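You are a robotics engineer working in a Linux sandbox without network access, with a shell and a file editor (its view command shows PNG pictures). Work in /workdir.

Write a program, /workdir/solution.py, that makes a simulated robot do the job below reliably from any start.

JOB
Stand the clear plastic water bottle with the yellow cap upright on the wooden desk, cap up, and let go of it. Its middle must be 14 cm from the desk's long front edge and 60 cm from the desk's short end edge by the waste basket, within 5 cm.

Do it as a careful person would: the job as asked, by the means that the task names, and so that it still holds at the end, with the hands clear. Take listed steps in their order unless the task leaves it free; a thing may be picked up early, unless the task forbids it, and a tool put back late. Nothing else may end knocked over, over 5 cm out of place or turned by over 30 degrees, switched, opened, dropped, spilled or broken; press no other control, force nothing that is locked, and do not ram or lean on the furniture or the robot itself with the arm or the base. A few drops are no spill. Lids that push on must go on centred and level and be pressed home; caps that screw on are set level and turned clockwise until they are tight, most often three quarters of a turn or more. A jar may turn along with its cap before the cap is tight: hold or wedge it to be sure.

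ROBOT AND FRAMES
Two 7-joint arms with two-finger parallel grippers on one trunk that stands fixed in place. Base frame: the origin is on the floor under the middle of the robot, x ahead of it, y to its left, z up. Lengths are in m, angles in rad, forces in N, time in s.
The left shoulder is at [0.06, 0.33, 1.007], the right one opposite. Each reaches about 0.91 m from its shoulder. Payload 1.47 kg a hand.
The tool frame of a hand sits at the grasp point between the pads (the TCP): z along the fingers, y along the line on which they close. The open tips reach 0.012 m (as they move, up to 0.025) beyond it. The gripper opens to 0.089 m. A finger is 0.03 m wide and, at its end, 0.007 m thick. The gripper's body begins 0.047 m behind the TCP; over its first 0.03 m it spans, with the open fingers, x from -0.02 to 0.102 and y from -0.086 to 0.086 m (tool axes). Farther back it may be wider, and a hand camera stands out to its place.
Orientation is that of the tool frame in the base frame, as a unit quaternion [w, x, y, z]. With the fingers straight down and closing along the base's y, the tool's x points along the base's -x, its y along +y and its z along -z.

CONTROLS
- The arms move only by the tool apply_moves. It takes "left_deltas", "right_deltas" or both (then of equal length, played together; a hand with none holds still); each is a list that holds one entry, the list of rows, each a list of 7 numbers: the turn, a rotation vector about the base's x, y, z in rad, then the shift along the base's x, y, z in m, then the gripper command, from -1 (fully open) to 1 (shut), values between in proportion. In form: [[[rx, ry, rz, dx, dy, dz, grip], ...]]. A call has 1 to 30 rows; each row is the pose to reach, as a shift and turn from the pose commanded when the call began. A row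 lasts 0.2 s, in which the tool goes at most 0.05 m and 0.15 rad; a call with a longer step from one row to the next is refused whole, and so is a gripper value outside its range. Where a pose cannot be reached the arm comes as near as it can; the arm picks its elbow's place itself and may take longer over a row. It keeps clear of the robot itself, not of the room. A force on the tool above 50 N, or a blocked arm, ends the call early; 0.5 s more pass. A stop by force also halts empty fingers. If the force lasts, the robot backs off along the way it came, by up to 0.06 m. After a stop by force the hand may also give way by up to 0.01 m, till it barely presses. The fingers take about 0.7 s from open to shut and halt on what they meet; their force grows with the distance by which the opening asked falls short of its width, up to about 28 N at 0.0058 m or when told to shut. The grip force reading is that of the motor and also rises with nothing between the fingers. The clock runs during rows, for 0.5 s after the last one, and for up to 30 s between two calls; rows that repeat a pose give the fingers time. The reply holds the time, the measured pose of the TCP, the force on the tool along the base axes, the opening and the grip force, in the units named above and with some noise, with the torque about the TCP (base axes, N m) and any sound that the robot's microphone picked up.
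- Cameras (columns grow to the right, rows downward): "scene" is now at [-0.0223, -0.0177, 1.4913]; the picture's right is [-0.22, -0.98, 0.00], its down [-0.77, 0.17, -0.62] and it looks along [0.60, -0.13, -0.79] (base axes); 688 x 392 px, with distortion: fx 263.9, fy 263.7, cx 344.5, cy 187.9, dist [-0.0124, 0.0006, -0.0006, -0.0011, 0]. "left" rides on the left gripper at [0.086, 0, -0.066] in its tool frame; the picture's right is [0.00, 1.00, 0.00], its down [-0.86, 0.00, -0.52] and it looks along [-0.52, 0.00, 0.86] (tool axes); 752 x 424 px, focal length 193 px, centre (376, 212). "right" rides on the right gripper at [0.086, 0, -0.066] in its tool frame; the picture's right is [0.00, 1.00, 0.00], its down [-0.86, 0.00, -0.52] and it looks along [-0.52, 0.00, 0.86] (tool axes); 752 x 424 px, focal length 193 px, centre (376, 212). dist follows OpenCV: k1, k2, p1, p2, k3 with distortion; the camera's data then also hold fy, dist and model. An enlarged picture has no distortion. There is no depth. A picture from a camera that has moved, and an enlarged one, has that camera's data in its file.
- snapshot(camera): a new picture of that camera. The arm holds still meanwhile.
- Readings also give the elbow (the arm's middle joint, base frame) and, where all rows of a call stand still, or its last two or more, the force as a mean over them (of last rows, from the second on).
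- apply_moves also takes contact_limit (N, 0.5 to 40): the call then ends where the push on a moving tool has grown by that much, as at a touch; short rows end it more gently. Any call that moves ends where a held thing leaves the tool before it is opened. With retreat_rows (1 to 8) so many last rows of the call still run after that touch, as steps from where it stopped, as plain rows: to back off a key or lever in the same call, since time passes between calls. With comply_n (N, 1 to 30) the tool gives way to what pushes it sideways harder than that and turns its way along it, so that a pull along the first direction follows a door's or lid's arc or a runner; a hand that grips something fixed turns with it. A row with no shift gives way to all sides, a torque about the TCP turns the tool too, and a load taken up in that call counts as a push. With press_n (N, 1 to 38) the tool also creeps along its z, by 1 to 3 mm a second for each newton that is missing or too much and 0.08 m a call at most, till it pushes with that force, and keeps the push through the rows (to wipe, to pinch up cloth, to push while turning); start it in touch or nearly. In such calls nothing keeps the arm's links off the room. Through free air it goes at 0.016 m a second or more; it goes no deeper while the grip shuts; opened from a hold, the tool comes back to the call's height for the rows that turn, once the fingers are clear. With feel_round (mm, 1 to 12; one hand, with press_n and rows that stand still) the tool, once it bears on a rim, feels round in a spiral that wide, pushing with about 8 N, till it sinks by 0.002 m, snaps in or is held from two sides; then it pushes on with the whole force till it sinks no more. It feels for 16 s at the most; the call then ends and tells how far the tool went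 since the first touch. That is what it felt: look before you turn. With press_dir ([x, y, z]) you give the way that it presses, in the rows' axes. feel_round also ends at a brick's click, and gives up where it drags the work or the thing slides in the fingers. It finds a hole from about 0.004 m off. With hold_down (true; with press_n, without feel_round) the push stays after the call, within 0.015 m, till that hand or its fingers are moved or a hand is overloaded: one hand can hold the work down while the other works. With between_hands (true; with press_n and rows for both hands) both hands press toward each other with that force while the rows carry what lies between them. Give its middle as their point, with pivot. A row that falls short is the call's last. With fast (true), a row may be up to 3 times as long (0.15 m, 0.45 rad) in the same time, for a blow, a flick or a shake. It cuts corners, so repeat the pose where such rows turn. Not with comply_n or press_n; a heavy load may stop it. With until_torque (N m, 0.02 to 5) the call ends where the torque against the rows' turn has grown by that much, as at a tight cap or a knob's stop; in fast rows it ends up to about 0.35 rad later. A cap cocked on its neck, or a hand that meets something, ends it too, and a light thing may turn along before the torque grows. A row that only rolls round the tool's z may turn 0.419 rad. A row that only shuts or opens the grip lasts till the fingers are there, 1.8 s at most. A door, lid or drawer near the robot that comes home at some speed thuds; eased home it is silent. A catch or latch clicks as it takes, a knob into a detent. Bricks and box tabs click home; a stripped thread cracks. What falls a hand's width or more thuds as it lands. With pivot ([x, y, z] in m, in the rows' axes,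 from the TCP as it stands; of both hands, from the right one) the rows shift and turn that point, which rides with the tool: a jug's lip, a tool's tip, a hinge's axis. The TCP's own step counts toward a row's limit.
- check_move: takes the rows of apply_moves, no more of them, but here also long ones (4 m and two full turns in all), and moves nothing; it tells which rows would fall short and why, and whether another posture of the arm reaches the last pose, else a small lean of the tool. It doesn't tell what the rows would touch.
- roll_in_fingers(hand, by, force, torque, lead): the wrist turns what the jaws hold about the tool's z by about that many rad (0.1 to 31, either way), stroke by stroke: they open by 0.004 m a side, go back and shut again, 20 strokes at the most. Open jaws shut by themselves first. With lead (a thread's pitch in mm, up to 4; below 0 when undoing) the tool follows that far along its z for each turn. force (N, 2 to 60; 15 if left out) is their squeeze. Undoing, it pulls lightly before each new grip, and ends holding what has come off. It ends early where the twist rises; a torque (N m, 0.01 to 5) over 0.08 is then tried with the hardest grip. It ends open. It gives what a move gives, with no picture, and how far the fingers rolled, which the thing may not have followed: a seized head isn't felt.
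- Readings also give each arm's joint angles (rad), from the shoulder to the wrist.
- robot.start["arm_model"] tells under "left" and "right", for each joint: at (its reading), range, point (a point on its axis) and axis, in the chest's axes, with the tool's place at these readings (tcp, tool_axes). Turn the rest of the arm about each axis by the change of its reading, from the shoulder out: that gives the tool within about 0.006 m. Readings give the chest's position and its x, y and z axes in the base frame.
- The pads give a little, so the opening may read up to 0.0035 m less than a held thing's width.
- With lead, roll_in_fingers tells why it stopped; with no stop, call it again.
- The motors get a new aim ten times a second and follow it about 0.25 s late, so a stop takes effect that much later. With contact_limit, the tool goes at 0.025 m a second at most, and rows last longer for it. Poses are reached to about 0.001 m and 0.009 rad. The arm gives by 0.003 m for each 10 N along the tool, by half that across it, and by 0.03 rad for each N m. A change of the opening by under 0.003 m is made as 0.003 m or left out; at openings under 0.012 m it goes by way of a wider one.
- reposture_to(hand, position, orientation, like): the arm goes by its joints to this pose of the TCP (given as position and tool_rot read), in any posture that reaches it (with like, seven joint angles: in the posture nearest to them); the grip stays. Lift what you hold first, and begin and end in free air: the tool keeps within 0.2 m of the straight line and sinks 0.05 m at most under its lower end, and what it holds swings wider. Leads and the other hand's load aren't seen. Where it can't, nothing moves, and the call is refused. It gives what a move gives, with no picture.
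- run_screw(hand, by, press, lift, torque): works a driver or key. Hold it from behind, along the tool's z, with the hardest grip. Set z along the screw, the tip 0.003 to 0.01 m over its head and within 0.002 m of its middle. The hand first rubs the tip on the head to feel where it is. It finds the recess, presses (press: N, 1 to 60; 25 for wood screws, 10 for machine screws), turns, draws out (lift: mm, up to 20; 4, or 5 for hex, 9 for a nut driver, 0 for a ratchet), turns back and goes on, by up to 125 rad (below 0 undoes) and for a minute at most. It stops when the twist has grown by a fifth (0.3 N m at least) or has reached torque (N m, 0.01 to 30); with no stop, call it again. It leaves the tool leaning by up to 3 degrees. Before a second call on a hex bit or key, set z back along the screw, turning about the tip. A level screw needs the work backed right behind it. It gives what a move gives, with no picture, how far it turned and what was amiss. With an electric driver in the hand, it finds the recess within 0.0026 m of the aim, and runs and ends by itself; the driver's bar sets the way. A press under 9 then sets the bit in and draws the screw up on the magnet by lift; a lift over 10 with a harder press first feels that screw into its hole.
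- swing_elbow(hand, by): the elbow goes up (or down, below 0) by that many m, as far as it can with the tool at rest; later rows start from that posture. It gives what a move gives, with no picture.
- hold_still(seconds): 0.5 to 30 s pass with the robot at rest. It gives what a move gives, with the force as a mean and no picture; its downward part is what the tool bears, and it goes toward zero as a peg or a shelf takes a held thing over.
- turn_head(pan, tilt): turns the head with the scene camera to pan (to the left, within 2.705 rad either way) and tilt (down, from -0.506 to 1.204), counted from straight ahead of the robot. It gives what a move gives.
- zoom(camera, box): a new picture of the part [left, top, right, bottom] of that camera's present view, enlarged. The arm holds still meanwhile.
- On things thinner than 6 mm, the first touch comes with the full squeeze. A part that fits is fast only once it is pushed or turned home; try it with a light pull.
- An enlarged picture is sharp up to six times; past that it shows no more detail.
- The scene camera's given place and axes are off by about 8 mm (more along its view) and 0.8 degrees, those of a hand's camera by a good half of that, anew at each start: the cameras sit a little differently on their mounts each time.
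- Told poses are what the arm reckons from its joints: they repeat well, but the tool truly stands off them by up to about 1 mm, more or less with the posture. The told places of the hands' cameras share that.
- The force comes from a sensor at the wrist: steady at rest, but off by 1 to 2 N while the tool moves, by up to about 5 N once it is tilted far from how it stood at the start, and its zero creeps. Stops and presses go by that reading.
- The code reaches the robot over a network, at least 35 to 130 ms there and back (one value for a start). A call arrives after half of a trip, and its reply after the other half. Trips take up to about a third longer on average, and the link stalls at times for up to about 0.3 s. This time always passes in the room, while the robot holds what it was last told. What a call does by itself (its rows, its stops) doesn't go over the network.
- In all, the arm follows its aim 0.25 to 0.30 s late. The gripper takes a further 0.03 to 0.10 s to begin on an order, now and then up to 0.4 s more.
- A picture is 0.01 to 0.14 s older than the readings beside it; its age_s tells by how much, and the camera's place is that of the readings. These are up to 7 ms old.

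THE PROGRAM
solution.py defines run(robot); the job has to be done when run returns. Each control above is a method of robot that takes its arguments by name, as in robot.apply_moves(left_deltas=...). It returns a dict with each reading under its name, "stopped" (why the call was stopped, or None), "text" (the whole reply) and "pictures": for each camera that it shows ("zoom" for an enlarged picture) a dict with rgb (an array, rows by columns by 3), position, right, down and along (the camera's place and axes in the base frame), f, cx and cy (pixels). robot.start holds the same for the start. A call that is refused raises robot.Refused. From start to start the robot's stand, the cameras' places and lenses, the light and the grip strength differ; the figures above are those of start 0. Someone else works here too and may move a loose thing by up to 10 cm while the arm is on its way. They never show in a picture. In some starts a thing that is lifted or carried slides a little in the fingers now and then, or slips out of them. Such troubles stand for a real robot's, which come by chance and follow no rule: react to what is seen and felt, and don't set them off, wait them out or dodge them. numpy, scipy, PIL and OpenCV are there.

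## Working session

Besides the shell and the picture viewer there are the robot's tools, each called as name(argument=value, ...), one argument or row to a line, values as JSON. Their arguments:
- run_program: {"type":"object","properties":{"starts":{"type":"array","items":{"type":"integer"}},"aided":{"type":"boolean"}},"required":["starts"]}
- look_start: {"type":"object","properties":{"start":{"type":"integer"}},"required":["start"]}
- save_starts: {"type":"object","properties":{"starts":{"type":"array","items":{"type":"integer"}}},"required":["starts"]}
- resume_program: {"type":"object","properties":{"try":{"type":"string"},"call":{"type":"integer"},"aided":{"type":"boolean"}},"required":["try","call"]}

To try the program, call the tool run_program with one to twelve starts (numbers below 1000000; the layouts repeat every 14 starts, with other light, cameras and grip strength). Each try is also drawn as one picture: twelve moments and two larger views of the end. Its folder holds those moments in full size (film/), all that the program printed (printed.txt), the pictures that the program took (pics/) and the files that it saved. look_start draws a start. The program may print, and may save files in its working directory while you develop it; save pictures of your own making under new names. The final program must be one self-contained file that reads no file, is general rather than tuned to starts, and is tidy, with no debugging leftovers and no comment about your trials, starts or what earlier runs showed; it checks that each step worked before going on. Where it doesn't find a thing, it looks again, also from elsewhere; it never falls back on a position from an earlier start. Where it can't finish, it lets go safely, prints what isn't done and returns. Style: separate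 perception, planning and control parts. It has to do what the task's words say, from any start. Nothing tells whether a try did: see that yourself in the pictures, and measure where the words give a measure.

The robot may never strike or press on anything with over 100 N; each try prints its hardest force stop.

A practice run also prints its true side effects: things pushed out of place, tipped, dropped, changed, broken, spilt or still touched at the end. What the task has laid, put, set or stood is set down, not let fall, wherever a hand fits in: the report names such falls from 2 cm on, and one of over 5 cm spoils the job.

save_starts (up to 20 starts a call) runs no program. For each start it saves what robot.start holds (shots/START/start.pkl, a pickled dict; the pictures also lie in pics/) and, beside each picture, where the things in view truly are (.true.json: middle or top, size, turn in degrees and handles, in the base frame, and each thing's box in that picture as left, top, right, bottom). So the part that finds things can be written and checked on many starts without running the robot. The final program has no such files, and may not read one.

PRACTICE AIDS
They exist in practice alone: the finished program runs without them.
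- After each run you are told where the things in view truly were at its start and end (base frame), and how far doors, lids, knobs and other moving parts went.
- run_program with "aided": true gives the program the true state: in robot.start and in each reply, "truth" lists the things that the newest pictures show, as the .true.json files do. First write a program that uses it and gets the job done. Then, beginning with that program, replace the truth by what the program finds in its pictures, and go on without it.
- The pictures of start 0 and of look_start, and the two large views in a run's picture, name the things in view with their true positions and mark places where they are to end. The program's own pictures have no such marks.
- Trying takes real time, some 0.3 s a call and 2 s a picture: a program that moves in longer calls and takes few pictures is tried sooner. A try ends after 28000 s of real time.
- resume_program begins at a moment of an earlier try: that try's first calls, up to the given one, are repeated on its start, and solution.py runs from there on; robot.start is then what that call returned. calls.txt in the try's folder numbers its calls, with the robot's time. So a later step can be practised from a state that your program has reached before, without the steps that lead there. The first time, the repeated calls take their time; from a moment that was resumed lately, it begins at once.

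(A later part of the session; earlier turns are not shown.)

```bash
cd /workdir/dev; cat mk.sh; ./mk.sh; wc /workdir/solution.py; cat /workdir/solution.py | head -420
```

```text
#!/bin/sh
cd /workdir/dev; cat part1.py part2.py > full.py
if [ "$1" = dev ]; then cat full.py tail.py $2 > ../solution.py; else cp full.py ../solution.py; fi
python -c "import ast;ast.parse(open('/workdir/solution.py').read())"
 1002  5223 46238 /workdir/solution.py
"""Stand the water bottle upright on the desk, 14 cm from its front edge and 60 cm from its end.

A hand's camera measures the desk's edges and finds the bottle by its yellow cap and its label. One
hand takes the bottle round the label, turns it upright on a low path to the goal and sets it down by
touch. The other hand watches from the side, so that a slide in the fingers is made up for. A bottle
that is lost, or that does not end standing on the goal, is sought and taken anew.
"""
from contextlib import suppress
from dataclasses import dataclass, replace
from itertools import product

import cv2
import numpy as np
from scipy.ndimage import maximum_filter, uniform_filter1d
from scipy.spatial.transform import Rotation

# The goal, from the desk's front edge and from its end by the waste basket (the left end).
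GOAL_FROM_FRONT = 0.14
GOAL_FROM_END = 0.60
GOAL_MARGIN = 0.045

# The bottle; heights count from its base.
BOTTLE_RADIUS = 0.032
BOTTLE_HEIGHT = 0.216
LABEL_RADIUS = 0.031
LABEL_BOTTOM, LABEL_TOP = 0.063, 0.114
CAP_RADIUS = 0.016
CAP_MIDDLE, CAP_LENGTH = 0.207, 0.018

# The hand, in tool axes: its palm lies behind the TCP, and its camera stands out along x.
PALM_DEPTH, PALM_HALF_WIDTH = 0.047, 0.02
CAMERA_REACH = 0.102
FULL_OPENING = 0.089

UP = np.array([0.0, 0.0, 1.0])


def unit(vector):
    return vector / np.linalg.norm(vector, axis=-1, keepdims=True)


def level(angle):
    """The level direction(s) at this heading."""
    return np.stack([np.cos(angle), np.sin(angle), np.zeros_like(angle)], axis=-1)


def heading(vector):
    return float(np.arctan2(vector[1], vector[0]))


def square_to(vector, axis):
    """The direction of that part of a vector which is square to the axis."""
    return unit(vector - np.sum(vector * axis, axis=-1, keepdims=True) * axis)


def angle_between(first, second):
    return float(np.arccos(np.clip(first @ second, -1.0, 1.0)))


def turn(rotation_vector):
    return cv2.Rodrigues(np.asarray(rotation_vector, float))[0]


def turn_between(start, end):
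    """The rotation vector, in base axes, that takes one orientation to another."""
    return Rotation.from_matrix(end @ start.T).as_rotvec()


def ramp(value, zero, one):
    return np.clip((value - zero) / (one - zero), 0.0, 1.0)


@dataclass(frozen=True)
class Pose:
    """The TCP's place, and the tool's axes as columns."""
    place: np.ndarray
    axes: np.ndarray

    def shifted(self, shift):
        return Pose(self.place + shift, self.axes)

    def backed(self, distance):
        return self.shifted(-distance * self.axes[:, 2])

    @property
    def bottom(self):
        """The height of the TCP or of the hand's camera, whichever is lower."""
        return self.place[2] + min(self.axes[2] @ [CAMERA_REACH, 0.0, -PALM_DEPTH], 0.0)


@dataclass(frozen=True)
class Desk:
    """The front corner of the desk's top at the basket end, and the way in from the front edge."""
    corner: np.ndarray
    inward: np.ndarray

    @property
    def height(self):
        return self.corner[2]

    @property
    def along(self):
        return np.cross(self.inward, UP)

    def point(self, from_end, from_front, above=0.0):
        return (self.corner + np.multiply.outer(from_end, self.along)
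                + np.multiply.outer(from_front, self.inward) + above * UP)

    def measure(self, point):
        """How far points lie from the end, from the front edge and above the top."""
        offset = point - self.corner
        return offset @ self.along, offset @ self.inward, offset @ UP


@dataclass(frozen=True)
class Bottle:
    """The middle of the bottle's base, and the direction from there to its cap."""
    base: np.ndarray
    axis: np.ndarray

    def at(self, height):
        return self.base + height * self.axis

    @property
    def middle(self):
        return self.at(BOTTLE_HEIGHT / 2)

    @property
    def stands(self):
        return angle_between(self.axis, UP) < np.radians(45)

    @property
    def bottom(self):
        """The height of its lowest point."""
        return (min(self.base[2], self.at(BOTTLE_HEIGHT)[2])
                - BOTTLE_RADIUS * np.linalg.norm(self.axis[:2]))

    def shifted(self, shift):
        return Bottle(self.base + shift, self.axis)

    def distance_to(self, other):
        return max(np.linalg.norm(self.at(h) - other.at(h)) for h in (LABEL_BOTTOM, CAP_MIDDLE))


@dataclass(frozen=True)
class Grip:
    """How the bottle sits between the pads."""
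    lean: float    # of the hand toward the cap, from square to the bottle
    height: float  # of the TCP along the bottle
    offset: float  # of the TCP from the bottle's axis, toward the hand
    camera: int    # 1 with the hand's camera on the side of the bottle's base, -1 on that of its cap

    def directions(self):
        """The bottle's axis, and the direction square to it toward the hand, in tool axes."""
        cos, sin = np.cos(self.lean), np.sin(self.lean)
        return np.array([-self.camera * cos, 0.0, -sin]), np.array([self.camera * sin, 0.0, -cos])

    def bottle(self, pose):
        axis, outward = (pose.axes @ direction for direction in self.directions())
        return Bottle(pose.place - self.offset * outward - self.height * axis, axis)

    def fitted(self, pose, bottle):
        """The grip, with the camera on the same side, that this bottle has in a hand at this pose."""
        axis = bottle.axis @ pose.axes
        lean = float(np.arctan2(-axis[2], -self.camera * axis[0]))
        axis, outward = (pose.axes @ direction for direction in replace(self, lean=lean).directions())
        return Grip(lean, (pose.place - bottle.base) @ axis, (pose.place - bottle.base) @ outward, self.camera)

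    def pose(self, bottle, outward):
        """The tool's pose with this grip on the bottle, the hand being on its `outward` side."""
        outward = square_to(outward, bottle.axis)
        local_axis, local_outward = self.directions()
        local = np.column_stack([local_axis, local_outward, np.cross(local_axis, local_outward)])
        world = np.column_stack([bottle.axis, outward, np.cross(bottle.axis, outward)])
        return Pose(bottle.at(self.height) + self.offset * outward, world @ local.T)


# --------------------------------------------------------------------------------------------------
# Perception
# --------------------------------------------------------------------------------------------------

class View:
    """A picture with its camera's geometry and maps of the colours that matter."""

    def __init__(self, picture):
        self.place = np.asarray(picture["position"], float)
        self.axes = np.column_stack([picture[name] for name in ("right", "down", "along")])
        self.focal = np.array([picture["f"], picture.get("fy", picture["f"])])
        self.centre = np.array([picture["cx"], picture["cy"]]) - 0.5
        self.rgb = np.ascontiguousarray(picture["rgb"], dtype=np.uint8)
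        if picture.get("dist") is not None:
            matrix = np.diag([*self.focal, 1.0])
            matrix[:2, 2] = self.centre
            self.rgb = cv2.undistort(self.rgb, matrix, np.asarray(picture["dist"], float))
        self._map_colours()

    def _map_colours(self):
        """Colours are judged against the wood in the same picture, which takes out the light's cast."""
        smooth = cv2.GaussianBlur(self.rgb.astype(np.float32), (0, 0), 0.8) + 6
        red, green, blue = cv2.split(smooth)
        greenness, blueness = np.log(green / red), np.log(blue / green)
        wood = (greenness > -0.8) & (greenness < -0.2) & (blueness < -0.5) & (red > 50) & (red < 255)
        reference = np.array([200.0, 122.0, 46.0])
        if wood.mean() > 0.01:
            reference = np.median(smooth[wood & (red >= 0.9 * np.median(red[wood]))], axis=0)
        red0, green0, blue0 = map(float, reference)
        greenness -= np.log(green0 / red0)
        blueness -= np.log(blue0 / green0)
        past_orange = ((green - blue) - (green0 - blue0) / (red0 - blue0) * (red - blue)) / (red + 30)

        self.wood = ramp(greenness, 0.32, 0.22) * ramp(blueness, 0.55, 0.4)
        self.yellow = (ramp(past_orange, 0.02, 0.15) * ramp(greenness, 0.65, 0.52)
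                       * ramp(blueness, 0.7, 0.5) * ramp(green / red0, 0.2, 0.4))
        self.green = (ramp(greenness, 0.52, 0.7) * ramp(np.log(green / blue), 0.1, 0.25)
                      * ramp(green / red0, 0.15, 0.3))
        white = ramp(blueness, 0.25, 0.5) * ramp(smooth.min(axis=2) / red0, 0.3, 0.75)
        self.label = np.maximum(white, self.green)

    def pixels(self, points):
        local = (points - self.place) @ self.axes
        pixels = local[..., :2] / np.maximum(local[..., 2:], 1e-3) * self.focal + self.centre
        return np.clip(pixels, -1e4, 1e4).astype(np.float32)

    def rays(self, pixels):
        flat = (pixels - self.centre) / self.focal
        return np.concatenate([flat, np.ones_like(flat[..., :1])], axis=-1) @ self.axes.T

    def shows(self, points):
        pixels = self.pixels(points)
        return np.all((pixels >= 0) & (pixels <= np.array(self.rgb.shape[1::-1]) - 1), axis=-1)

    def sample(self, image, points):
        """The image's values where a two-dimensional array of points appears in it."""
        return cv2.remap(image.astype(np.float32, copy=False), self.pixels(points), None,
                         cv2.INTER_LINEAR, borderMode=cv2.BORDER_REPLICATE)


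def wood_outline(view):
    """Short stretches of the outline of the wood, as rays through their ends, wood on their left."""
    mask = cv2.morphologyEx((view.wood > 0.5).astype(np.uint8), cv2.MORPH_OPEN, np.ones((3, 3)))
    contours, _ = cv2.findContours(mask, cv2.RETR_EXTERNAL, cv2.CHAIN_APPROX_NONE)
    size = np.array(mask.shape[::-1])
    stretches = [np.zeros((0, 2, 2))]
    for contour in contours:
        if cv2.contourArea(contour) > 0.004 * mask.size:
            points = uniform_filter1d(contour[:, 0].astype(float), 7, axis=0, mode="wrap")[::3]
            stretches.append(np.stack([points, np.roll(points, -1, axis=0)], axis=1))
    stretches = np.concatenate(stretches)
    rays = unit(view.rays(stretches[np.all((stretches > 3) & (stretches < size - 4), axis=(1, 2))]))
    return rays[np.all(rays[..., 2] < -0.4, axis=1)]


def edge_support(middles, steps, normal, offsets):
    """For each offset along `normal`: the stretches of outline there with wood on the normal's side."""
    straight = steps @ np.cross(normal, UP) > 0.93 * np.linalg.norm(steps, axis=1)
    votes, _ = np.histogram(middles[straight] @ normal, offsets)
    return np.convolve(votes, [0.3, 0.7, 1.0, 0.7, 0.3], mode="same")


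def measure_desk(views, height):
    """The desk from its front edge and its left end, given its top's height; None if they don't show."""
    ends = []
    for view in views:
        rays = wood_outline(view)
        ends.append(view.place + rays * (height - view.place[2]) / rays[..., 2:])
    ends = np.concatenate(ends)
    middles, steps = ends.mean(axis=1), ends[:, 1] - ends[:, 0]
    offsets = np.arange(-1.5, 1.5, 0.002)
    bins = offsets[:-1] + 0.001

    inwards = level(np.radians(np.arange(-30, 30.1, 0.5)))
    fronts = np.array([edge_support(middles, steps, inward, offsets) for inward in inwards])
    if fronts.max() < 25:
        return None
    row, column = np.unravel_index(fronts.argmax(), fronts.shape)
    inward, front = inwards[row], bins[column]

    # The end edge lies about where the front edge stops.
    along = np.cross(inward, UP)
    on_front = (np.abs(middles @ inward - front) < 0.006) & (steps @ along > 0)
    on_top = middles @ inward > front
    end = edge_support(middles[on_top], steps[on_top], along, offsets)
    end[np.abs(bins - (middles[on_front] @ along).min() + 0.03) > 0.1] = 0.0
    if end.max() < 8:
        return None
    return Desk(front * inward + bins[end.argmax()] * along + height * UP, inward)


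def band_points(view, bases, axes, radius, heights, spans):
    """Points on the camera's side of a band round each bottle; spans past +-1 lie beside it."""
    toward = view.place - bases
    toward -= np.sum(toward * axes, axis=1, keepdims=True) * axes
    distance = np.maximum(np.linalg.norm(toward, axis=1, keepdims=True), 1.1 * radius)
    toward = toward / distance
    angle = spans * np.arcsin(radius / distance)
    inside = np.maximum(radius ** 2 - (distance * np.sin(angle)) ** 2, 0.0)
    reach = distance * np.cos(angle) - np.sqrt(inside)
    return (bases[:, None] + heights[:, None] * axes[:, None]
            + (distance - reach * np.cos(angle))[..., None] * toward[:, None]
            + (reach * np.sin(angle))[..., None] * np.cross(axes, toward)[:, None])


def cap_points(view, bases, axes, rows, spans):
    """Points over each cap: its rim from below, rim and top from above. Past +-1 they lie beside it."""
    middles = bases + CAP_MIDDLE * axes
    sight = unit(middles - view.place)
    across = unit(np.cross(axes, sight) + 1e-9)
    cos = np.sum(sight * axes, axis=1, keepdims=True)
    half_length = CAP_LENGTH / 2 * np.sqrt(np.maximum(1 - cos ** 2, 0.0)) + CAP_RADIUS * np.abs(cos)
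    whole = (middles[:, None] + (rows * half_length)[..., None] * np.cross(sight, across)[:, None]
             + (CAP_RADIUS * spans)[:, None] * across[:, None])
    rim = band_points(view, bases, axes, CAP_RADIUS, CAP_MIDDLE + rows * CAP_LENGTH / 2, spans)
    return np.where(cos[..., None] > 0, rim, whole)


def cap_score(view, bases, axes):
    """For each pose: how well a yellow spot stands out, on all sides, where the cap would be."""
    rows, spans = (grid.ravel() for grid in np.meshgrid(*[np.arange(-7.5, 8) / 4.5] * 2))
    on_cap = np.abs(rows) ** 4 + np.abs(spans) ** 4 < 0.9
    points = cap_points(view, bases, axes, rows, spans)
    yellow = view.sample(view.yellow, points)
    sides = np.array([yellow[:, (out > 1.1) & (np.abs(other) < 1)].mean(axis=1) for out, other
                      in ((rows, spans), (-rows, spans), (spans, rows), (-spans, rows))])
    contrast = yellow[:, on_cap].mean(axis=1) - (sides.mean(axis=0) + sides.max(axis=0)) / 2
    return np.maximum(contrast, 0.0) * view.shows(points[:, on_cap]).mean(axis=1)


def label_score(view, bases, axes):
    """For each pose: how well a white band with a green hem stands out where the label would be."""
    rows, spans = (grid.ravel() for grid in np.meshgrid(*[np.arange(-11.5, 12) / 8] * 2))
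    on_label = np.maximum(np.abs(rows), np.abs(spans)) < 1
    heights = (LABEL_BOTTOM + LABEL_TOP) / 2 + rows * (LABEL_TOP - LABEL_BOTTOM) / 2
    points = band_points(view, bases, axes, LABEL_RADIUS, heights, spans)
    label = view.sample(view.label, points)
    contrast = label[:, on_label].mean(axis=1) - label[:, ~on_label].mean(axis=1)
    hem = view.sample(view.green, points[:, on_label & (rows < -0.5)]).mean(axis=1)
    return (np.maximum(contrast, 0.0) * (0.3 + 0.7 * ramp(hem, 0.01, 0.07))
            * view.shows(points[:, on_label]).mean(axis=1))


def foot_score(view, bases, axes):
    """For each pose: how well the bottle's grey foot stands out from the wood behind it."""
    heights, spans = (grid.ravel() for grid in np.meshgrid(np.linspace(0.005, 0.035, 7),
                                                           np.arange(-11.5, 12) / 8))
    wood = view.sample(view.wood, band_points(view, bases, axes, BOTTLE_RADIUS, heights, spans))
    return wood[:, np.abs(spans) > 1].mean(axis=1) - wood[:, np.abs(spans) < 1].mean(axis=1)


def hem_score(view, bottle):
    """How well the label's green hem stands out, seen from close by, about where it should be."""
    heights, spans = (grid.ravel() for grid in np.meshgrid(np.arange(-0.0115, 0.005, 0.001),
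                                                           np.linspace(-0.9, 0.9, 19)))
    bases = bottle.base + np.outer(np.linspace(-0.015, 0.015, 31), bottle.axis)
    green = view.sample(view.green, band_points(view, bases, bottle.axis[None], LABEL_RADIUS,
                                                LABEL_BOTTOM + heights, spans))
    return float(np.max(green[:, heights > 0].mean(axis=1) - green[:, heights < 0].mean(axis=1)))


def bottle_score(view, bases, axes):
    return np.cbrt((cap_score(view, bases, axes) + 0.01) * label_score(view, bases, axes) ** 2)


def desk_grid(desk, above):
    """Closely spaced points at this height over the part of the desk that is searched."""
    return desk.point(*np.meshgrid(np.arange(-0.05, 1.3, 0.003), np.arange(-0.1, 0.6, 0.003)), above)


def lying_guesses(view, desk):
    """The likeliest poses of a lying bottle: its cap on a yellow spot, and a label somewhere round it."""
    points = desk_grid(desk, BOTTLE_RADIUS)
    yellow = view.sample(view.yellow, points) * view.shows(points)
    contrast = cv2.blur(yellow, (7, 7)) - cv2.blur(yellow, (21, 21))
    peaks = (contrast == maximum_filter(contrast, 11)) & (contrast > 0.1)
    axes = level(np.radians(np.arange(0.0, 360.0, 5.0)))
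    guesses = []
    for cap in points[peaks][np.argsort(-contrast[peaks])[:15]]:
        # Seen from the bottle's base, the cap shows only the near side of its rim.
        toward = view.place - cap
        rim = (axes @ toward < 0)[:, None] * 0.7 * CAP_RADIUS * square_to(toward, axes)
        bases = cap - rim + rim[:, 2:] / toward[2] * toward - CAP_MIDDLE * axes
        scores = label_score(view, bases, axes)
        guesses.append((scores.max(), Bottle(bases[scores.argmax()], axes[scores.argmax()])))
    return [guess for _, guess in sorted(guesses, key=lambda pair: -pair[0])[:4]]


def standing_guess(view, desk):
    """The likeliest pose of a standing bottle: yellow at the cap's height over white at the label's."""
    bases = desk_grid(desk, 0.0)
    caps, labels = bases + CAP_MIDDLE * UP, bases + (LABEL_BOTTOM + LABEL_TOP) / 2 * UP
    hints = view.sample(view.yellow, caps) * view.sample(view.label, labels) * view.shows(caps)
    bases = bases.reshape(-1, 3)[np.argsort(-hints.ravel())[:600]]
    return Bottle(bases[bottle_score(view, bases, UP[None]).argmax()], UP)


def refine_bottle(view, guess):
    """The best score near a guess and its pose, shifted and turned about the vertical."""
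    pivot = (LABEL_TOP + CAP_MIDDLE) / 2
    sight = np.append(guess.at(pivot) - view.place, 0.0)
    mean = np.zeros(4)
    spread = np.diag([0.007, 0.007, 0.007, 0.08]) ** 2 + 0.06 ** 2 * np.outer(sight, sight)
    random = np.random.default_rng(0)

    def poses(changes):
        axes = Rotation.from_rotvec(changes[:, 3:] * UP).apply(guess.axis)
        return guess.at(pivot) + changes[:, :3] - pivot * axes, axes

    for _ in range(10):
        changes = random.multivariate_normal(mean, spread, 150)
        scores = bottle_score(view, *poses(changes)) - 0.03 * (changes[:, 2] / 0.02) ** 2
        best = changes[np.argsort(-scores)[:20]]
        mean, spread = best.mean(axis=0), 0.7 * np.cov(best.T) + 0.3 * spread
    bases, axes = poses(mean[None])
    return float(bottle_score(view, bases, axes)[0]), Bottle(bases[0], axes[0])


def find_bottle(view, desk, expected=None):
    """The score and the pose of the likeliest bottle on the desk.

    Where it is expected, fainter signs will do: the hand's shadow may lie on its cap or its label.
    """
```

```bash
sed -n 420,1002p /workdir/solution.py
```

```text
    """
    found = [refine_bottle(view, guess) for guess in lying_guesses(view, desk) + [standing_guess(view, desk)]]
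    if expected is not None:
        found.append(refine_bottle(view, expected))
        found = [(score * (4.0 if bottle.distance_to(expected) < 0.02 else 1.0), bottle)
                 for score, bottle in found]
    return max(found, key=lambda pair: pair[0])


def find_grip(view, pose, grip):
    """How the bottle now sits in the hand at `pose`, seen from the side; None if its cap doesn't show."""
    bottles = [replace(grip, lean=lean, height=height, offset=0.006).bottle(pose) for lean, height
               in product(np.radians(np.arange(-55, 70, 1.5)), np.arange(0.05, 0.16, 0.0025))]
    scores = cap_score(view, np.array([each.base for each in bottles]),
                       np.array([each.axis for each in bottles]))
    if scores.max() < 0.4:
        return None
    # The cap is now placed; swinging the rest about it gives the tilt, whatever the camera's own error.
    bottle = bottles[scores.argmax()]
    swings = np.radians(np.arange(-25, 25.1, 0.5))
    axes = Rotation.from_rotvec(np.outer(swings, pose.axes[:, 1])).apply(bottle.axis)
    bases = bottle.at(CAP_MIDDLE) - CAP_MIDDLE * axes
    fits = foot_score(view, bases, axes) + 2 * label_score(view, bases, axes)
    best = np.argmax(np.maximum(fits, 0.35) - 0.2 * np.abs(swings))
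    return grip.fitted(pose, Bottle(bases[best], axes[best]))


# --------------------------------------------------------------------------------------------------
# Planning
# --------------------------------------------------------------------------------------------------

# Heights over the desk: of a hand in free travel, and of the held bottle's lowest point.
TRAVEL_HEIGHT = 0.30
CARRY_CLEARANCE = 0.07
HOVER_CLEARANCE = 0.04
SAG = 0.045  # how much lower the ends of a lying bottle can get when it slides in the fingers

# Grips near the centre of mass, best first. The last reaches farthest but cannot stand the bottle up.
LYING_GRIPS = (Grip(np.radians(30), 0.103, 0.003, 1), Grip(np.radians(20), 0.108, 0.002, 1),
               Grip(np.radians(8), 0.090, 0.002, -1), Grip(np.radians(-25), 0.090, 0.002, -1))
STANDING_GRIPS = (Grip(np.radians(25), 0.110, 0.008, 1),)


class Arm:
    """One arm's kinematics, to tell what it reaches and in which posture."""

    EASY_POSTURE = np.array([0.0, 0.5, 0.0, 1.6, 0.0, 0.7, 0.0])
    LIMIT_MARGIN = 0.1
    LEAST_ELBOW_BEND = 0.6

    def __init__(self, start, side):
        model = start["arm_model"][side]
        chest, chest_axes = np.array(start["chest position"]), np.array(start["chest axes"])
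        self.angles = np.array(model["at"])
        self.points = chest + np.array(model["point"]) @ chest_axes
        self.hinges = unit(np.array(model["axis"]) @ chest_axes)
        self.tool = Pose(chest + np.array(model["tcp"]) @ chest_axes,
                         (np.array(model["tool_axes"]) @ chest_axes).T)
        self.low, self.high = (np.array(model["range"]) + [self.LIMIT_MARGIN, -self.LIMIT_MARGIN]).T
        self.low[3] = max(self.low[3], self.LEAST_ELBOW_BEND)

    def toward(self, point):
        return point - self.points[1]

    def forward(self, angles):
        """The tool's pose at these joint angles, and the Jacobian there."""
        rotation, shift, points, hinges = np.eye(3), np.zeros(3), [], []
        for point, hinge, change in zip(self.points, self.hinges, angles - self.angles):
            points.append(rotation @ point + shift)
            hinges.append(rotation @ hinge)
            rotation = rotation @ turn(hinge * change)
            shift = points[-1] - rotation @ point
        pose = Pose(rotation @ self.tool.place + shift, rotation @ self.tool.axes)
        return pose, np.hstack([np.cross(hinges, pose.place - np.array(points)), hinges]).T

    def solve(self, pose, angles):
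        """Joint angles for the pose, found from the given ones; None if that fails."""
        for _ in range(60):
            reached, jacobian = self.forward(angles)
            error = np.append(pose.place - reached.place, turn_between(reached.axes, pose.axes))
            if np.linalg.norm(error) < 0.002:
                return angles
            pull = jacobian.T @ error
            jacobian[:, ((angles <= self.low) & (pull < 0)) | ((angles >= self.high) & (pull > 0))] = 0.0
            step = jacobian.T @ np.linalg.solve(jacobian @ jacobian.T + 0.001 * np.eye(6), error)
            angles = np.clip(angles + step / max(1.0, np.abs(step).max() / 0.4), self.low, self.high)
        return None

    def posture(self, pose):
        """The easiest posture, elbow up and wrist untwisted, that reaches the pose; None if none does."""
        easy = self.EASY_POSTURE.copy()
        easy[0] = heading(self.toward(pose.place)) * np.sign(self.hinges[0] @ UP)
        found = [self.solve(pose, np.append(easy[:6], roll)) for roll in (-2.0, 0.0, 2.0)]
        found = [angles for angles in found if angles is not None and np.abs(angles - easy)[:6].max() < 1.6]
        return min(found, key=lambda angles: np.linalg.norm((angles - easy)[:6]), default=None)


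def goal_on(desk):
    return Bottle(desk.point(GOAL_FROM_END, GOAL_FROM_FRONT), UP)


def is_on_goal(bottle, desk):
    return bottle.stands and np.linalg.norm((bottle.middle - goal_on(desk).base)[:2]) < GOAL_MARGIN


def camera_pose(place, facing, tilt):
    """A pose with the fingers down but for `tilt` toward `facing`; the camera leans that way by itself."""
    fingers = np.sin(tilt) * facing - np.cos(tilt) * UP
    sideways = square_to(-facing, fingers)
    return Pose(place, np.column_stack([sideways, np.cross(fingers, sideways), fingers]))


def viewpoint(desk, from_end):
    """A pose over the desk's front strip from which the hand's camera looks down and toward its end."""
    return camera_pose(desk.point(from_end, 0.07, TRAVEL_HEIGHT), -desk.along, np.radians(-14))


def watchpoint(desk, side):
    """The pose from which that hand's camera sees a bottle on the goal from the side."""
    facing = turn(np.radians(42 if side == "right" else -62) * UP) @ desk.inward
    return camera_pose(goal_on(desk).base - 0.26 * facing + 0.25 * UP, facing, np.radians(26))


def parking(desk, side):
    return watchpoint(desk, side) if side == "right" else viewpoint(desk, 0.15)


def search_poses(desk):
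    """Hands and poses whose views cover the desk's front half, for a lying and for a standing bottle."""
    return [("right", watchpoint(desk, "right")),
            ("left", viewpoint(desk, 0.42)), ("right", viewpoint(desk, 0.8)),
            ("left", viewpoint(desk, 0.15)), ("right", viewpoint(desk, 1.05)),
            ("left", watchpoint(desk, "left")), ("left", viewpoint(desk, 0.28))]


def at_travel_height(pose, desk):
    return pose.shifted(max(desk.height + TRAVEL_HEIGHT - pose.bottom, 0.0) * UP)


def staging(pose, desk):
    """The pose in free air from which the hand sets out for a grip."""
    return at_travel_height(pose.backed(0.2), desk)


def sides_to_stand(arm, desk, spot):
    """The sides of a standing bottle on which the hand may be, best first; all are toward the front."""
    ahead = heading(arm.toward(spot))
    ways = [level(ahead + np.radians(offset)) for offset in (-20, 20, -35, 35, 0, -50, 50)]
    return [-way for way in ways if angle_between(way, desk.inward) < np.radians(75)]


def sides_to_lift(arm, spot):
    """The sides of a lying bottle on which the hand may be: above it, or a little toward the shoulder."""
    return [UP, UP - np.tan(np.radians(15)) * level(heading(arm.toward(spot)))]


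def pick_options(arms, bottle, desk):
    """The ways to take the bottle that are in reach, best first: arm's name, grip, the hand's side."""
    nearest = sorted(arms, key=lambda name: np.linalg.norm(arms[name].toward(bottle.middle)))
    for grip, name in product(STANDING_GRIPS if bottle.stands else LYING_GRIPS, nearest):
        arm, spot = arms[name], bottle.middle
        for outward in sides_to_stand(arm, desk, spot) if bottle.stands else sides_to_lift(arm, spot):
            pose = grip.pose(bottle, outward)
            if all(arm.posture(each) is not None for each in (pose, staging(pose, desk))):
                yield name, grip, outward


def palm_touch(grip):
    """The grip at which the palm meets the bottle's wall, which gives a little."""
    palm = PALM_DEPTH * np.cos(grip.lean) - PALM_HALF_WIDTH * abs(np.sin(grip.lean))
    return replace(grip, offset=BOTTLE_RADIUS - 0.002 - palm)


def can_stand(grip):
    """Whether wrist and camera let the bottle's base come down to the desk, or all but, in this grip."""
    below = CAMERA_REACH if grip.camera > 0 else 0.05
    return (grip.lean > np.radians(-3)
            and grip.height + PALM_DEPTH * np.sin(grip.lean) - below * np.cos(grip.lean) > -0.015)


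def destinations(arm, grip, desk, origin):
    """Where to put the bottle, and the hand's side: on the goal, or else lying handy for a better grip.

    It may lie beside the goal or where it lay at first, both being free.
    """
    goal = goal_on(desk)
    if can_stand(grip):
        for outward in sides_to_stand(arm, desk, goal.base):
            yield goal, outward
    for from_end, axis in product((GOAL_FROM_END + BOTTLE_HEIGHT / 2, desk.measure(origin.middle)[0]),
                                  (-desk.along, desk.along)):
        middle = desk.point(from_end, GOAL_FROM_FRONT, BOTTLE_RADIUS)
        yield Bottle(middle - BOTTLE_HEIGHT / 2 * axis, axis), UP


def with_clearance(pose, grip, desk, clearance):
    return pose.shifted((desk.height + clearance - grip.bottle(pose).bottom) * UP)


def carry_paths(start, end, grip, desk):
    """Low paths that take the held bottle to over its destination, best first.

    A lying bottle is lifted a little toward its slim neck, away from what its foot may be next to.
    The line on which the fingers close stays level, and the hand swings round either way. The bottle
    is best turned over the free place where it lay; to pass over other things tilted, it goes higher.
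    """
    lifted = start.place + 0.04 * grip.bottle(start).axis
    first, last = (Rotation.from_matrix(pose.axes).as_euler("ZXY") for pose in (start, end))
    short_way = (last - first + np.pi) % (2 * np.pi) - np.pi
    long_way = short_way - [2 * np.pi * np.sign(short_way[0]), 0.0, 0.0]
    timings = (((0.5, 1.0), (0.0, 0.7)), ((0.0, 1.0), (0.0, 1.0)), ((0.0, 0.6), (0.0, 1.0)))
    for change, (shifting, turning) in product((short_way, long_way), timings):
        path = []
        for progress in np.linspace(0.0, 1.0, 13):
            shifted, turned = ramp(progress, *shifting), ramp(progress, *turning)
            pose = Pose(lifted + shifted * (end.place - lifted),
                        Rotation.from_euler("ZXY", first + turned * change).as_matrix())
            sag = SAG * np.linalg.norm(grip.bottle(pose).axis[:2]) * (progress >= shifting[0])
            path.append(with_clearance(pose, grip, desk, CARRY_CLEARANCE + sag))
        yield path


def resting_pose(pose, grip, target):
    """The pose nearest to the present one at which the held bottle rests as the target does."""
    return grip.pose(target, pose.axes @ grip.directions()[1])


def steps(start, waypoints, stride, turn_stride=0.12):
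    """Poses from the start through the waypoints that lie no more than a stride apart."""
    poses = []
    for end in waypoints:
        shift, rotation = end.place - start.place, turn_between(start.axes, end.axes)
        length = max(np.linalg.norm(shift) / stride, np.linalg.norm(rotation) / turn_stride)
        shares = np.linspace(0.0, 1.0, int(length - 1e-6) + 2)[1:]
        poses += [Pose(start.place + share * shift, turn(share * rotation) @ start.axes) for share in shares]
        start = end
    return poses


# --------------------------------------------------------------------------------------------------
# Control
# --------------------------------------------------------------------------------------------------

class Mishap(Exception):
    """A step did not work."""


class Link:
    """The robot and its newest readings."""

    def __init__(self, robot):
        self.robot = robot
        self.readings = robot.start

    def call(self, control, **arguments):
        try:
            reply = getattr(self.robot, control)(**arguments)
        except self.robot.Refused as refusal:
            raise Mishap(f"{control} was refused: {refusal}") from refusal
        if "left_position" in reply:
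            self.readings = reply
        return reply

    def look(self, camera):
        return View(self.call("snapshot", camera=camera)["pictures"][camera])


class Hand:
    """Moves one hand, and raises a Mishap where a move does not end as it should."""

    HOLDING_OPENING = 0.045
    TOUCH_FORCE = 4.0

    def __init__(self, link, side):
        self.link, self.side = link, side
        self.arm = Arm(link.readings, side)
        self.opening = FULL_OPENING

    @property
    def pose(self):
        w, x, y, z = self.link.readings[f"{self.side}_tool_rot"]
        return Pose(np.array(self.link.readings[f"{self.side}_position"]),
                    Rotation.from_quat([x, y, z, w]).as_matrix())

    @property
    def holds(self):
        width = self.link.readings[f"{self.side}_width"]
        return self.opening < FULL_OPENING and self.HOLDING_OPENING + 0.004 < width < 2.2 * BOTTLE_RADIUS

    def look(self):
        return self.link.look(self.side)

    def is_at(self, pose, margin=0.01):
        return (np.linalg.norm(pose.place - self.pose.place) < margin
                and np.linalg.norm(turn_between(self.pose.axes, pose.axes)) < 0.06)

    def _deltas(self, poses):
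        """Rows that lead through the poses; their turns run on past half a turn without a jump."""
        start, rows, previous = self.pose, [], np.zeros(3)
        for pose in poses:
            rotation = turn_between(start.axes, pose.axes)
            if np.linalg.norm(rotation - previous) > np.pi:
                rotation = rotation - 2 * np.pi * unit(rotation)
            rows.append([*rotation.tolist(), *(pose.place - start.place).tolist(),
                         1.0 - 2.0 * self.opening / FULL_OPENING])
            previous = rotation
        return {f"{self.side}_deltas": [rows]}

    def can_follow(self, poses):
        return "fall short" not in self.link.call("check_move", **self._deltas(poses))["text"]

    def follow(self, waypoints, stride=0.03, **options):
        """Goes through the waypoints; gives the reason if it stops on the way."""
        while waypoints:
            poses = steps(self.pose, waypoints, stride)
            turned = [np.linalg.norm(turn_between(self.pose.axes, pose.axes)) > 1.8 for pose in poses[:30]]
            count = turned.index(True) if any(turned) else len(turned)
            reply = self.link.call("apply_moves", **self._deltas(poses[:count]), **options)
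            if reply["stopped"]:
                return reply["stopped"]
            if not self.is_at(poses[count - 1]):
                return "the arm fell short"
            waypoints = poses[count:]
        return None

    def move(self, waypoints, **options):
        stop = self.follow(waypoints, **options)
        if stop:
            raise Mishap(stop)

    def move_gently(self, pose):
        self.move([pose], stride=0.01, contact_limit=self.TOUCH_FORCE + 1.0)

    def touch(self, pose):
        """Creeps toward the pose until something is felt."""
        stop = self.follow([pose], stride=0.004, contact_limit=self.TOUCH_FORCE)
        if stop is None or "force on the tool" not in stop:
            raise Mishap(stop or "nothing was felt where it should be")

    def travel(self, pose):
        """Goes through free air to the pose, in an easy posture."""
        if self.is_at(pose, margin=0.03):
            return
        angles = self.arm.posture(pose)
        if angles is None:
            raise Mishap(f"a pose is out of the {self.side} arm's reach")
        x, y, z, w = Rotation.from_matrix(pose.axes).as_quat().tolist()
        self.link.call("reposture_to", hand=self.side, position=pose.place.tolist(),
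                       orientation=[w, x, y, z], like=angles.tolist())
        if not self.is_at(pose):
            raise Mishap(f"the {self.side} hand did not get through to its place")

    def set_opening(self, opening):
        self.opening = opening
        self.link.call("apply_moves", **self._deltas([self.pose] * 3))


class Job:
    """The steps of the job, each checked before the next."""

    ATTEMPTS = 8
    USUAL_DESK_HEIGHT = 0.75  # only to aim the first looks; the true height is seen, then felt
    SURE_SCORE, LEAST_SCORE, LEAST_HEM_SCORE = 0.6, 0.47, 0.38

    def __init__(self, robot):
        self.link = Link(robot)
        self.hands = {side: Hand(self.link, side) for side in ("left", "right")}
        self.desk, self.desk_views, self.felt_heights = None, [], []
        self.origin = None  # the bottle as it was first seen
        self.grip = None    # how it sits in the hand that holds it

    def do(self):
        """Does the job, and gives the bottle's distances from the desk's end and front edge."""
        self.find_desk()
        self.survey_desk()
        bottle = self.origin = self.seek()
        self.set_desk_height(bottle.bottom)
        for _ in range(self.ATTEMPTS):
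            if is_on_goal(bottle, self.desk):
                break
            try:
                bottle = self.deliver(self.pick(bottle))
            except Mishap as mishap:
                print(f"Looking for the bottle anew: {mishap}")
                self.put_down()
            self.let_go()
            bottle = self.seek(bottle)
        if not is_on_goal(bottle, self.desk):
            raise Mishap(f"{self.ATTEMPTS} attempts failed")
        return self.desk.measure(bottle.middle)[:2]

    def other(self, hand):
        return self.hands["right" if hand.side == "left" else "left"]

    def go_to(self, hand, pose):
        """Takes a hand through free air to a pose, with the other one out of its way."""
        other = self.other(hand)
        other.travel(parking(self.desk, other.side))
        hand.travel(pose)

    def views_from(self, stations):
        """One after another, the views from those of the hands' poses that can be got to."""
        for side, pose in stations:
            try:
                self.go_to(self.hands[side], pose)
            except Mishap as mishap:
                print(f"Skipping a view: {mishap}")
            else:
                yield self.hands[side].look()

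    def find_desk(self):
        """Roughly, from the first pictures or with the head turned."""
        views = [View(picture) for picture in self.link.readings["pictures"].values()]
        self.desk = measure_desk(views, self.USUAL_DESK_HEIGHT)
        for pan in (0.0, 0.5, -0.5, 1.0):
            if self.desk is None:
                self.link.call("turn_head", pan=pan, tilt=0.9)
                self.desk = measure_desk([self.link.look("scene")], self.USUAL_DESK_HEIGHT)
        if self.desk is None:
            raise Mishap("the desk was not found")

    def survey_desk(self):
        """Exactly, with a hand's camera close over the corner and over the front edge."""
        stations = (("left", viewpoint(self.desk, from_end)) for from_end in (0.15, 0.42, 0.05, 0.28, -0.08))
        measured = 0
        for view in self.views_from(stations):
            self.desk_views.append(view)
            desk = measure_desk(self.desk_views, self.desk.height)
            if desk is not None:
                self.desk, measured = desk, measured + 1
            if measured == 2:
                return
        raise Mishap("the desk's edges could not be measured")

    def set_desk_height(self, height):
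        self.desk = measure_desk(self.desk_views, height) or self.desk

    def seek(self, expected=None):
        """Looks for the bottle from where the hands are, then from places along the desk."""
        sightings = [find_bottle(hand.look(), self.desk, expected) for hand in self.hands.values()]
        if max(score for score, _ in sightings) < self.SURE_SCORE:
            for view in self.views_from(search_poses(self.desk)):
                sightings.append(find_bottle(view, self.desk, expected))
                if sightings[-1][0] >= self.SURE_SCORE:
                    break
        score, bottle = max(sightings, key=lambda pair: pair[0])
        if score < self.LEAST_SCORE:
            raise Mishap("the bottle is nowhere to be seen on the desk")
        return bottle

    def pick(self, bottle):
        """Takes the bottle, and gives the hand that holds it."""
        arms = {side: hand.arm for side, hand in self.hands.items()}
        for side, grip, outward in pick_options(arms, bottle, self.desk):
            hand, pose = self.hands[side], grip.pose(bottle, outward)
            self.go_to(hand, staging(pose, self.desk))
            if hand.can_follow([pose.backed(0.2), pose.backed(0.1), pose]):
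                self.take(hand, grip, outward, bottle)
                return hand
        raise Mishap("the bottle is out of reach")

    def aim(self, hand, grip, outward, bottle):
        """Comes close, looking again and again until the bottle stays where it was seen."""
        for distance in [0.2] + [0.11] * 12:
            hand.move([grip.pose(bottle, outward).backed(distance)])
            score, seen = find_bottle(hand.look(), self.desk, bottle)
            if score < self.LEAST_SCORE or seen.stands != bottle.stands:
                raise Mishap("the bottle is not where it was seen")
            if distance < 0.2 and seen.distance_to(bottle) < 0.008:
                return seen
            bottle = seen
        raise Mishap("the bottle does not come to rest")

    def reach_round(self, hand, grip, outward, bottle):
        """Brings the open fingers round the bottle, and gives its pose.

        One that lies is first felt with the palm, which also tells the desk's height.
        """
        bottle = self.aim(hand, grip, outward, bottle)
        bottle = bottle.shifted((self.desk.height - bottle.bottom) * UP)
        if not bottle.stands:
            touching = palm_touch(grip).pose(bottle, outward)
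            hand.move_gently(touching.shifted(0.04 * UP))
            hand.touch(touching.shifted(-0.03 * UP))
            bottle = bottle.shifted((hand.pose.place[2] - touching.place[2]) * UP)
        hand.move_gently(grip.pose(bottle, outward))
        return bottle

    def take(self, hand, grip, outward, bottle):
        bottle = self.reach_round(hand, grip, outward, bottle)
        if hem_score(hand.look(), bottle) < self.LEAST_HEM_SCORE:
            # Either the hand hides the label or the bottle has been moved; a look from farther off tells.
            bottle = self.reach_round(hand, grip, outward, bottle)
        hand.set_opening(Hand.HOLDING_OPENING)
        if not hand.holds:
            raise Mishap("the fingers did not close on the bottle")
        self.grip = grip
        self.felt_heights.append(bottle.bottom)
        self.set_desk_height(min(self.felt_heights))

    def deliver(self, hand):
        """Carries the held bottle to its destination and sets it down; gives its pose there."""
        try:
            return self.set_down(hand, self.carry(hand))
        except Mishap as mishap:
            if not hand.holds:
                raise
            print(f"Planning the carry anew: {mishap}")
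        return self.set_down(hand, self.carry(hand))

    def carry(self, hand):
        """Carries the bottle to just over the best destination in reach, and gives that destination."""
        for target, outward in destinations(hand.arm, self.grip, self.desk, self.origin):
            end = self.grip.pose(target, outward)
            for path in carry_paths(hand.pose, end, self.grip, self.desk):
                if hand.can_follow(path + [end, end.backed(0.12)]):
                    hand.move(path)
                    return target
        raise Mishap("there is no way to carry the bottle")

    def set_down(self, hand, target):
        """Sets the bottle down on the target or, if something is in the way there, close beside it."""
        if not target.stands:
            self.put_down()
            return target
        for along, inward in ((0.0, 0.0), (0.03, 0.0), (0.0, -0.03), (0.0, 0.03)):
            bottle = self.stand_up(hand, target.shifted(along * self.desk.along + inward * self.desk.inward))
            if bottle.bottom < self.desk.height + 0.017:
                return bottle
            hand.move([hand.pose.shifted(0.015 * UP)])
        raise Mishap("something is in the way on the desk")

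    def stand_up(self, hand, target):
        """Lowers the bottle until it touches, and again if it then is not upright; gives its pose."""
        self.watch(hand)
        for _ in range(4):
            if not can_stand(self.grip):
                raise Mishap("the bottle has slid too far in the fingers")
            resting = resting_pose(hand.pose, self.grip, target)
            hand.move([resting.shifted(HOVER_CLEARANCE * UP)])
            hand.touch(resting.shifted(-0.04 * UP))
            bottle = self.watch(hand)
            if angle_between(bottle.axis, UP) < np.radians(4):
                return bottle
            hand.move([hand.pose.shifted(0.025 * UP)])
        raise Mishap("the bottle does not stay upright in the fingers")

    def watch(self, hand):
        """Has the other hand see how the bottle now sits in the fingers, and gives its pose."""
        watcher = self.other(hand)
        watcher.travel(watchpoint(self.desk, watcher.side))
        if not hand.holds:
            raise Mishap("the bottle slipped out")
        self.grip = find_grip(watcher.look(), hand.pose, self.grip) or self.grip
        return self.grip.bottle(hand.pose)

    def put_down(self):
        """Lowers a bottle that is still held until it rests on something."""
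        for hand in self.hands.values():
            if hand.holds:
                hand.follow([hand.pose.shifted(-0.16 * UP)], stride=0.004, contact_limit=Hand.TOUCH_FORCE)

    def let_go(self):
        """Leaves both hands open and clear of all that is on the desk."""
        for hand in self.hands.values():
            if hand.opening < FULL_OPENING:
                hand.set_opening(FULL_OPENING)
            if self.desk is not None and hand.pose.place[2] < self.desk.height + 0.2:
                backed = hand.pose.backed(0.12)
                hand.follow([backed, at_travel_height(backed, self.desk)], stride=0.02)


def run(robot):
    job = Job(robot)
    try:
        from_end, from_front = job.do()
        print(f"Done: the bottle stands {from_front:.3f} m from the front edge "
              f"and {from_end:.3f} m from the end.")
    except Mishap as mishap:
        with suppress(Mishap):
            job.put_down()
            job.let_go()
        print(f"Not done: the bottle does not stand in its place, because {mishap}.")
```

```bash
cd /workdir; python -m pyflakes solution.py 2>&1 | head; awk 'length>105 {print FILENAME": "FNR": "length}' solution.py; python - <<'E'
import ast,re
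src=open('solution.py').read()
t=ast.parse(src)
names=[]
for n in ast.walk(t):
    if isinstance(n,(ast.FunctionDef,ast.ClassDef)): names.append(n.name)
for n in t.body:
    if isinstance(n,ast.Assign):
        for x in ast.walk(n.targets[0]):
            if isinstance(x,ast.Name): names.append(x.id)
    if isinstance(n,(ast.Import,ast.ImportFrom)):
        for a in n.names: names.append(a.asname or a.name)
for nm in set(names):
    c=len(re.findall(r'\b'+nm+r'\b',src))
    if c<2: print('unused?',nm)
E
```

```text
python3.13: No module named pyflakes
solution.py: 167: 111
solution.py: 369: 106
solution.py: 421: 110
solution.py: 430: 106
solution.py: 509: 106
solution.py: 513: 108
solution.py: 526: 107
solution.py: 572: 106
solution.py: 654: 109
solution.py: 735: 107
solution.py: 843: 109
solution.py: 911: 106
solution.py: 946: 109
solution.py: 980: 106
```

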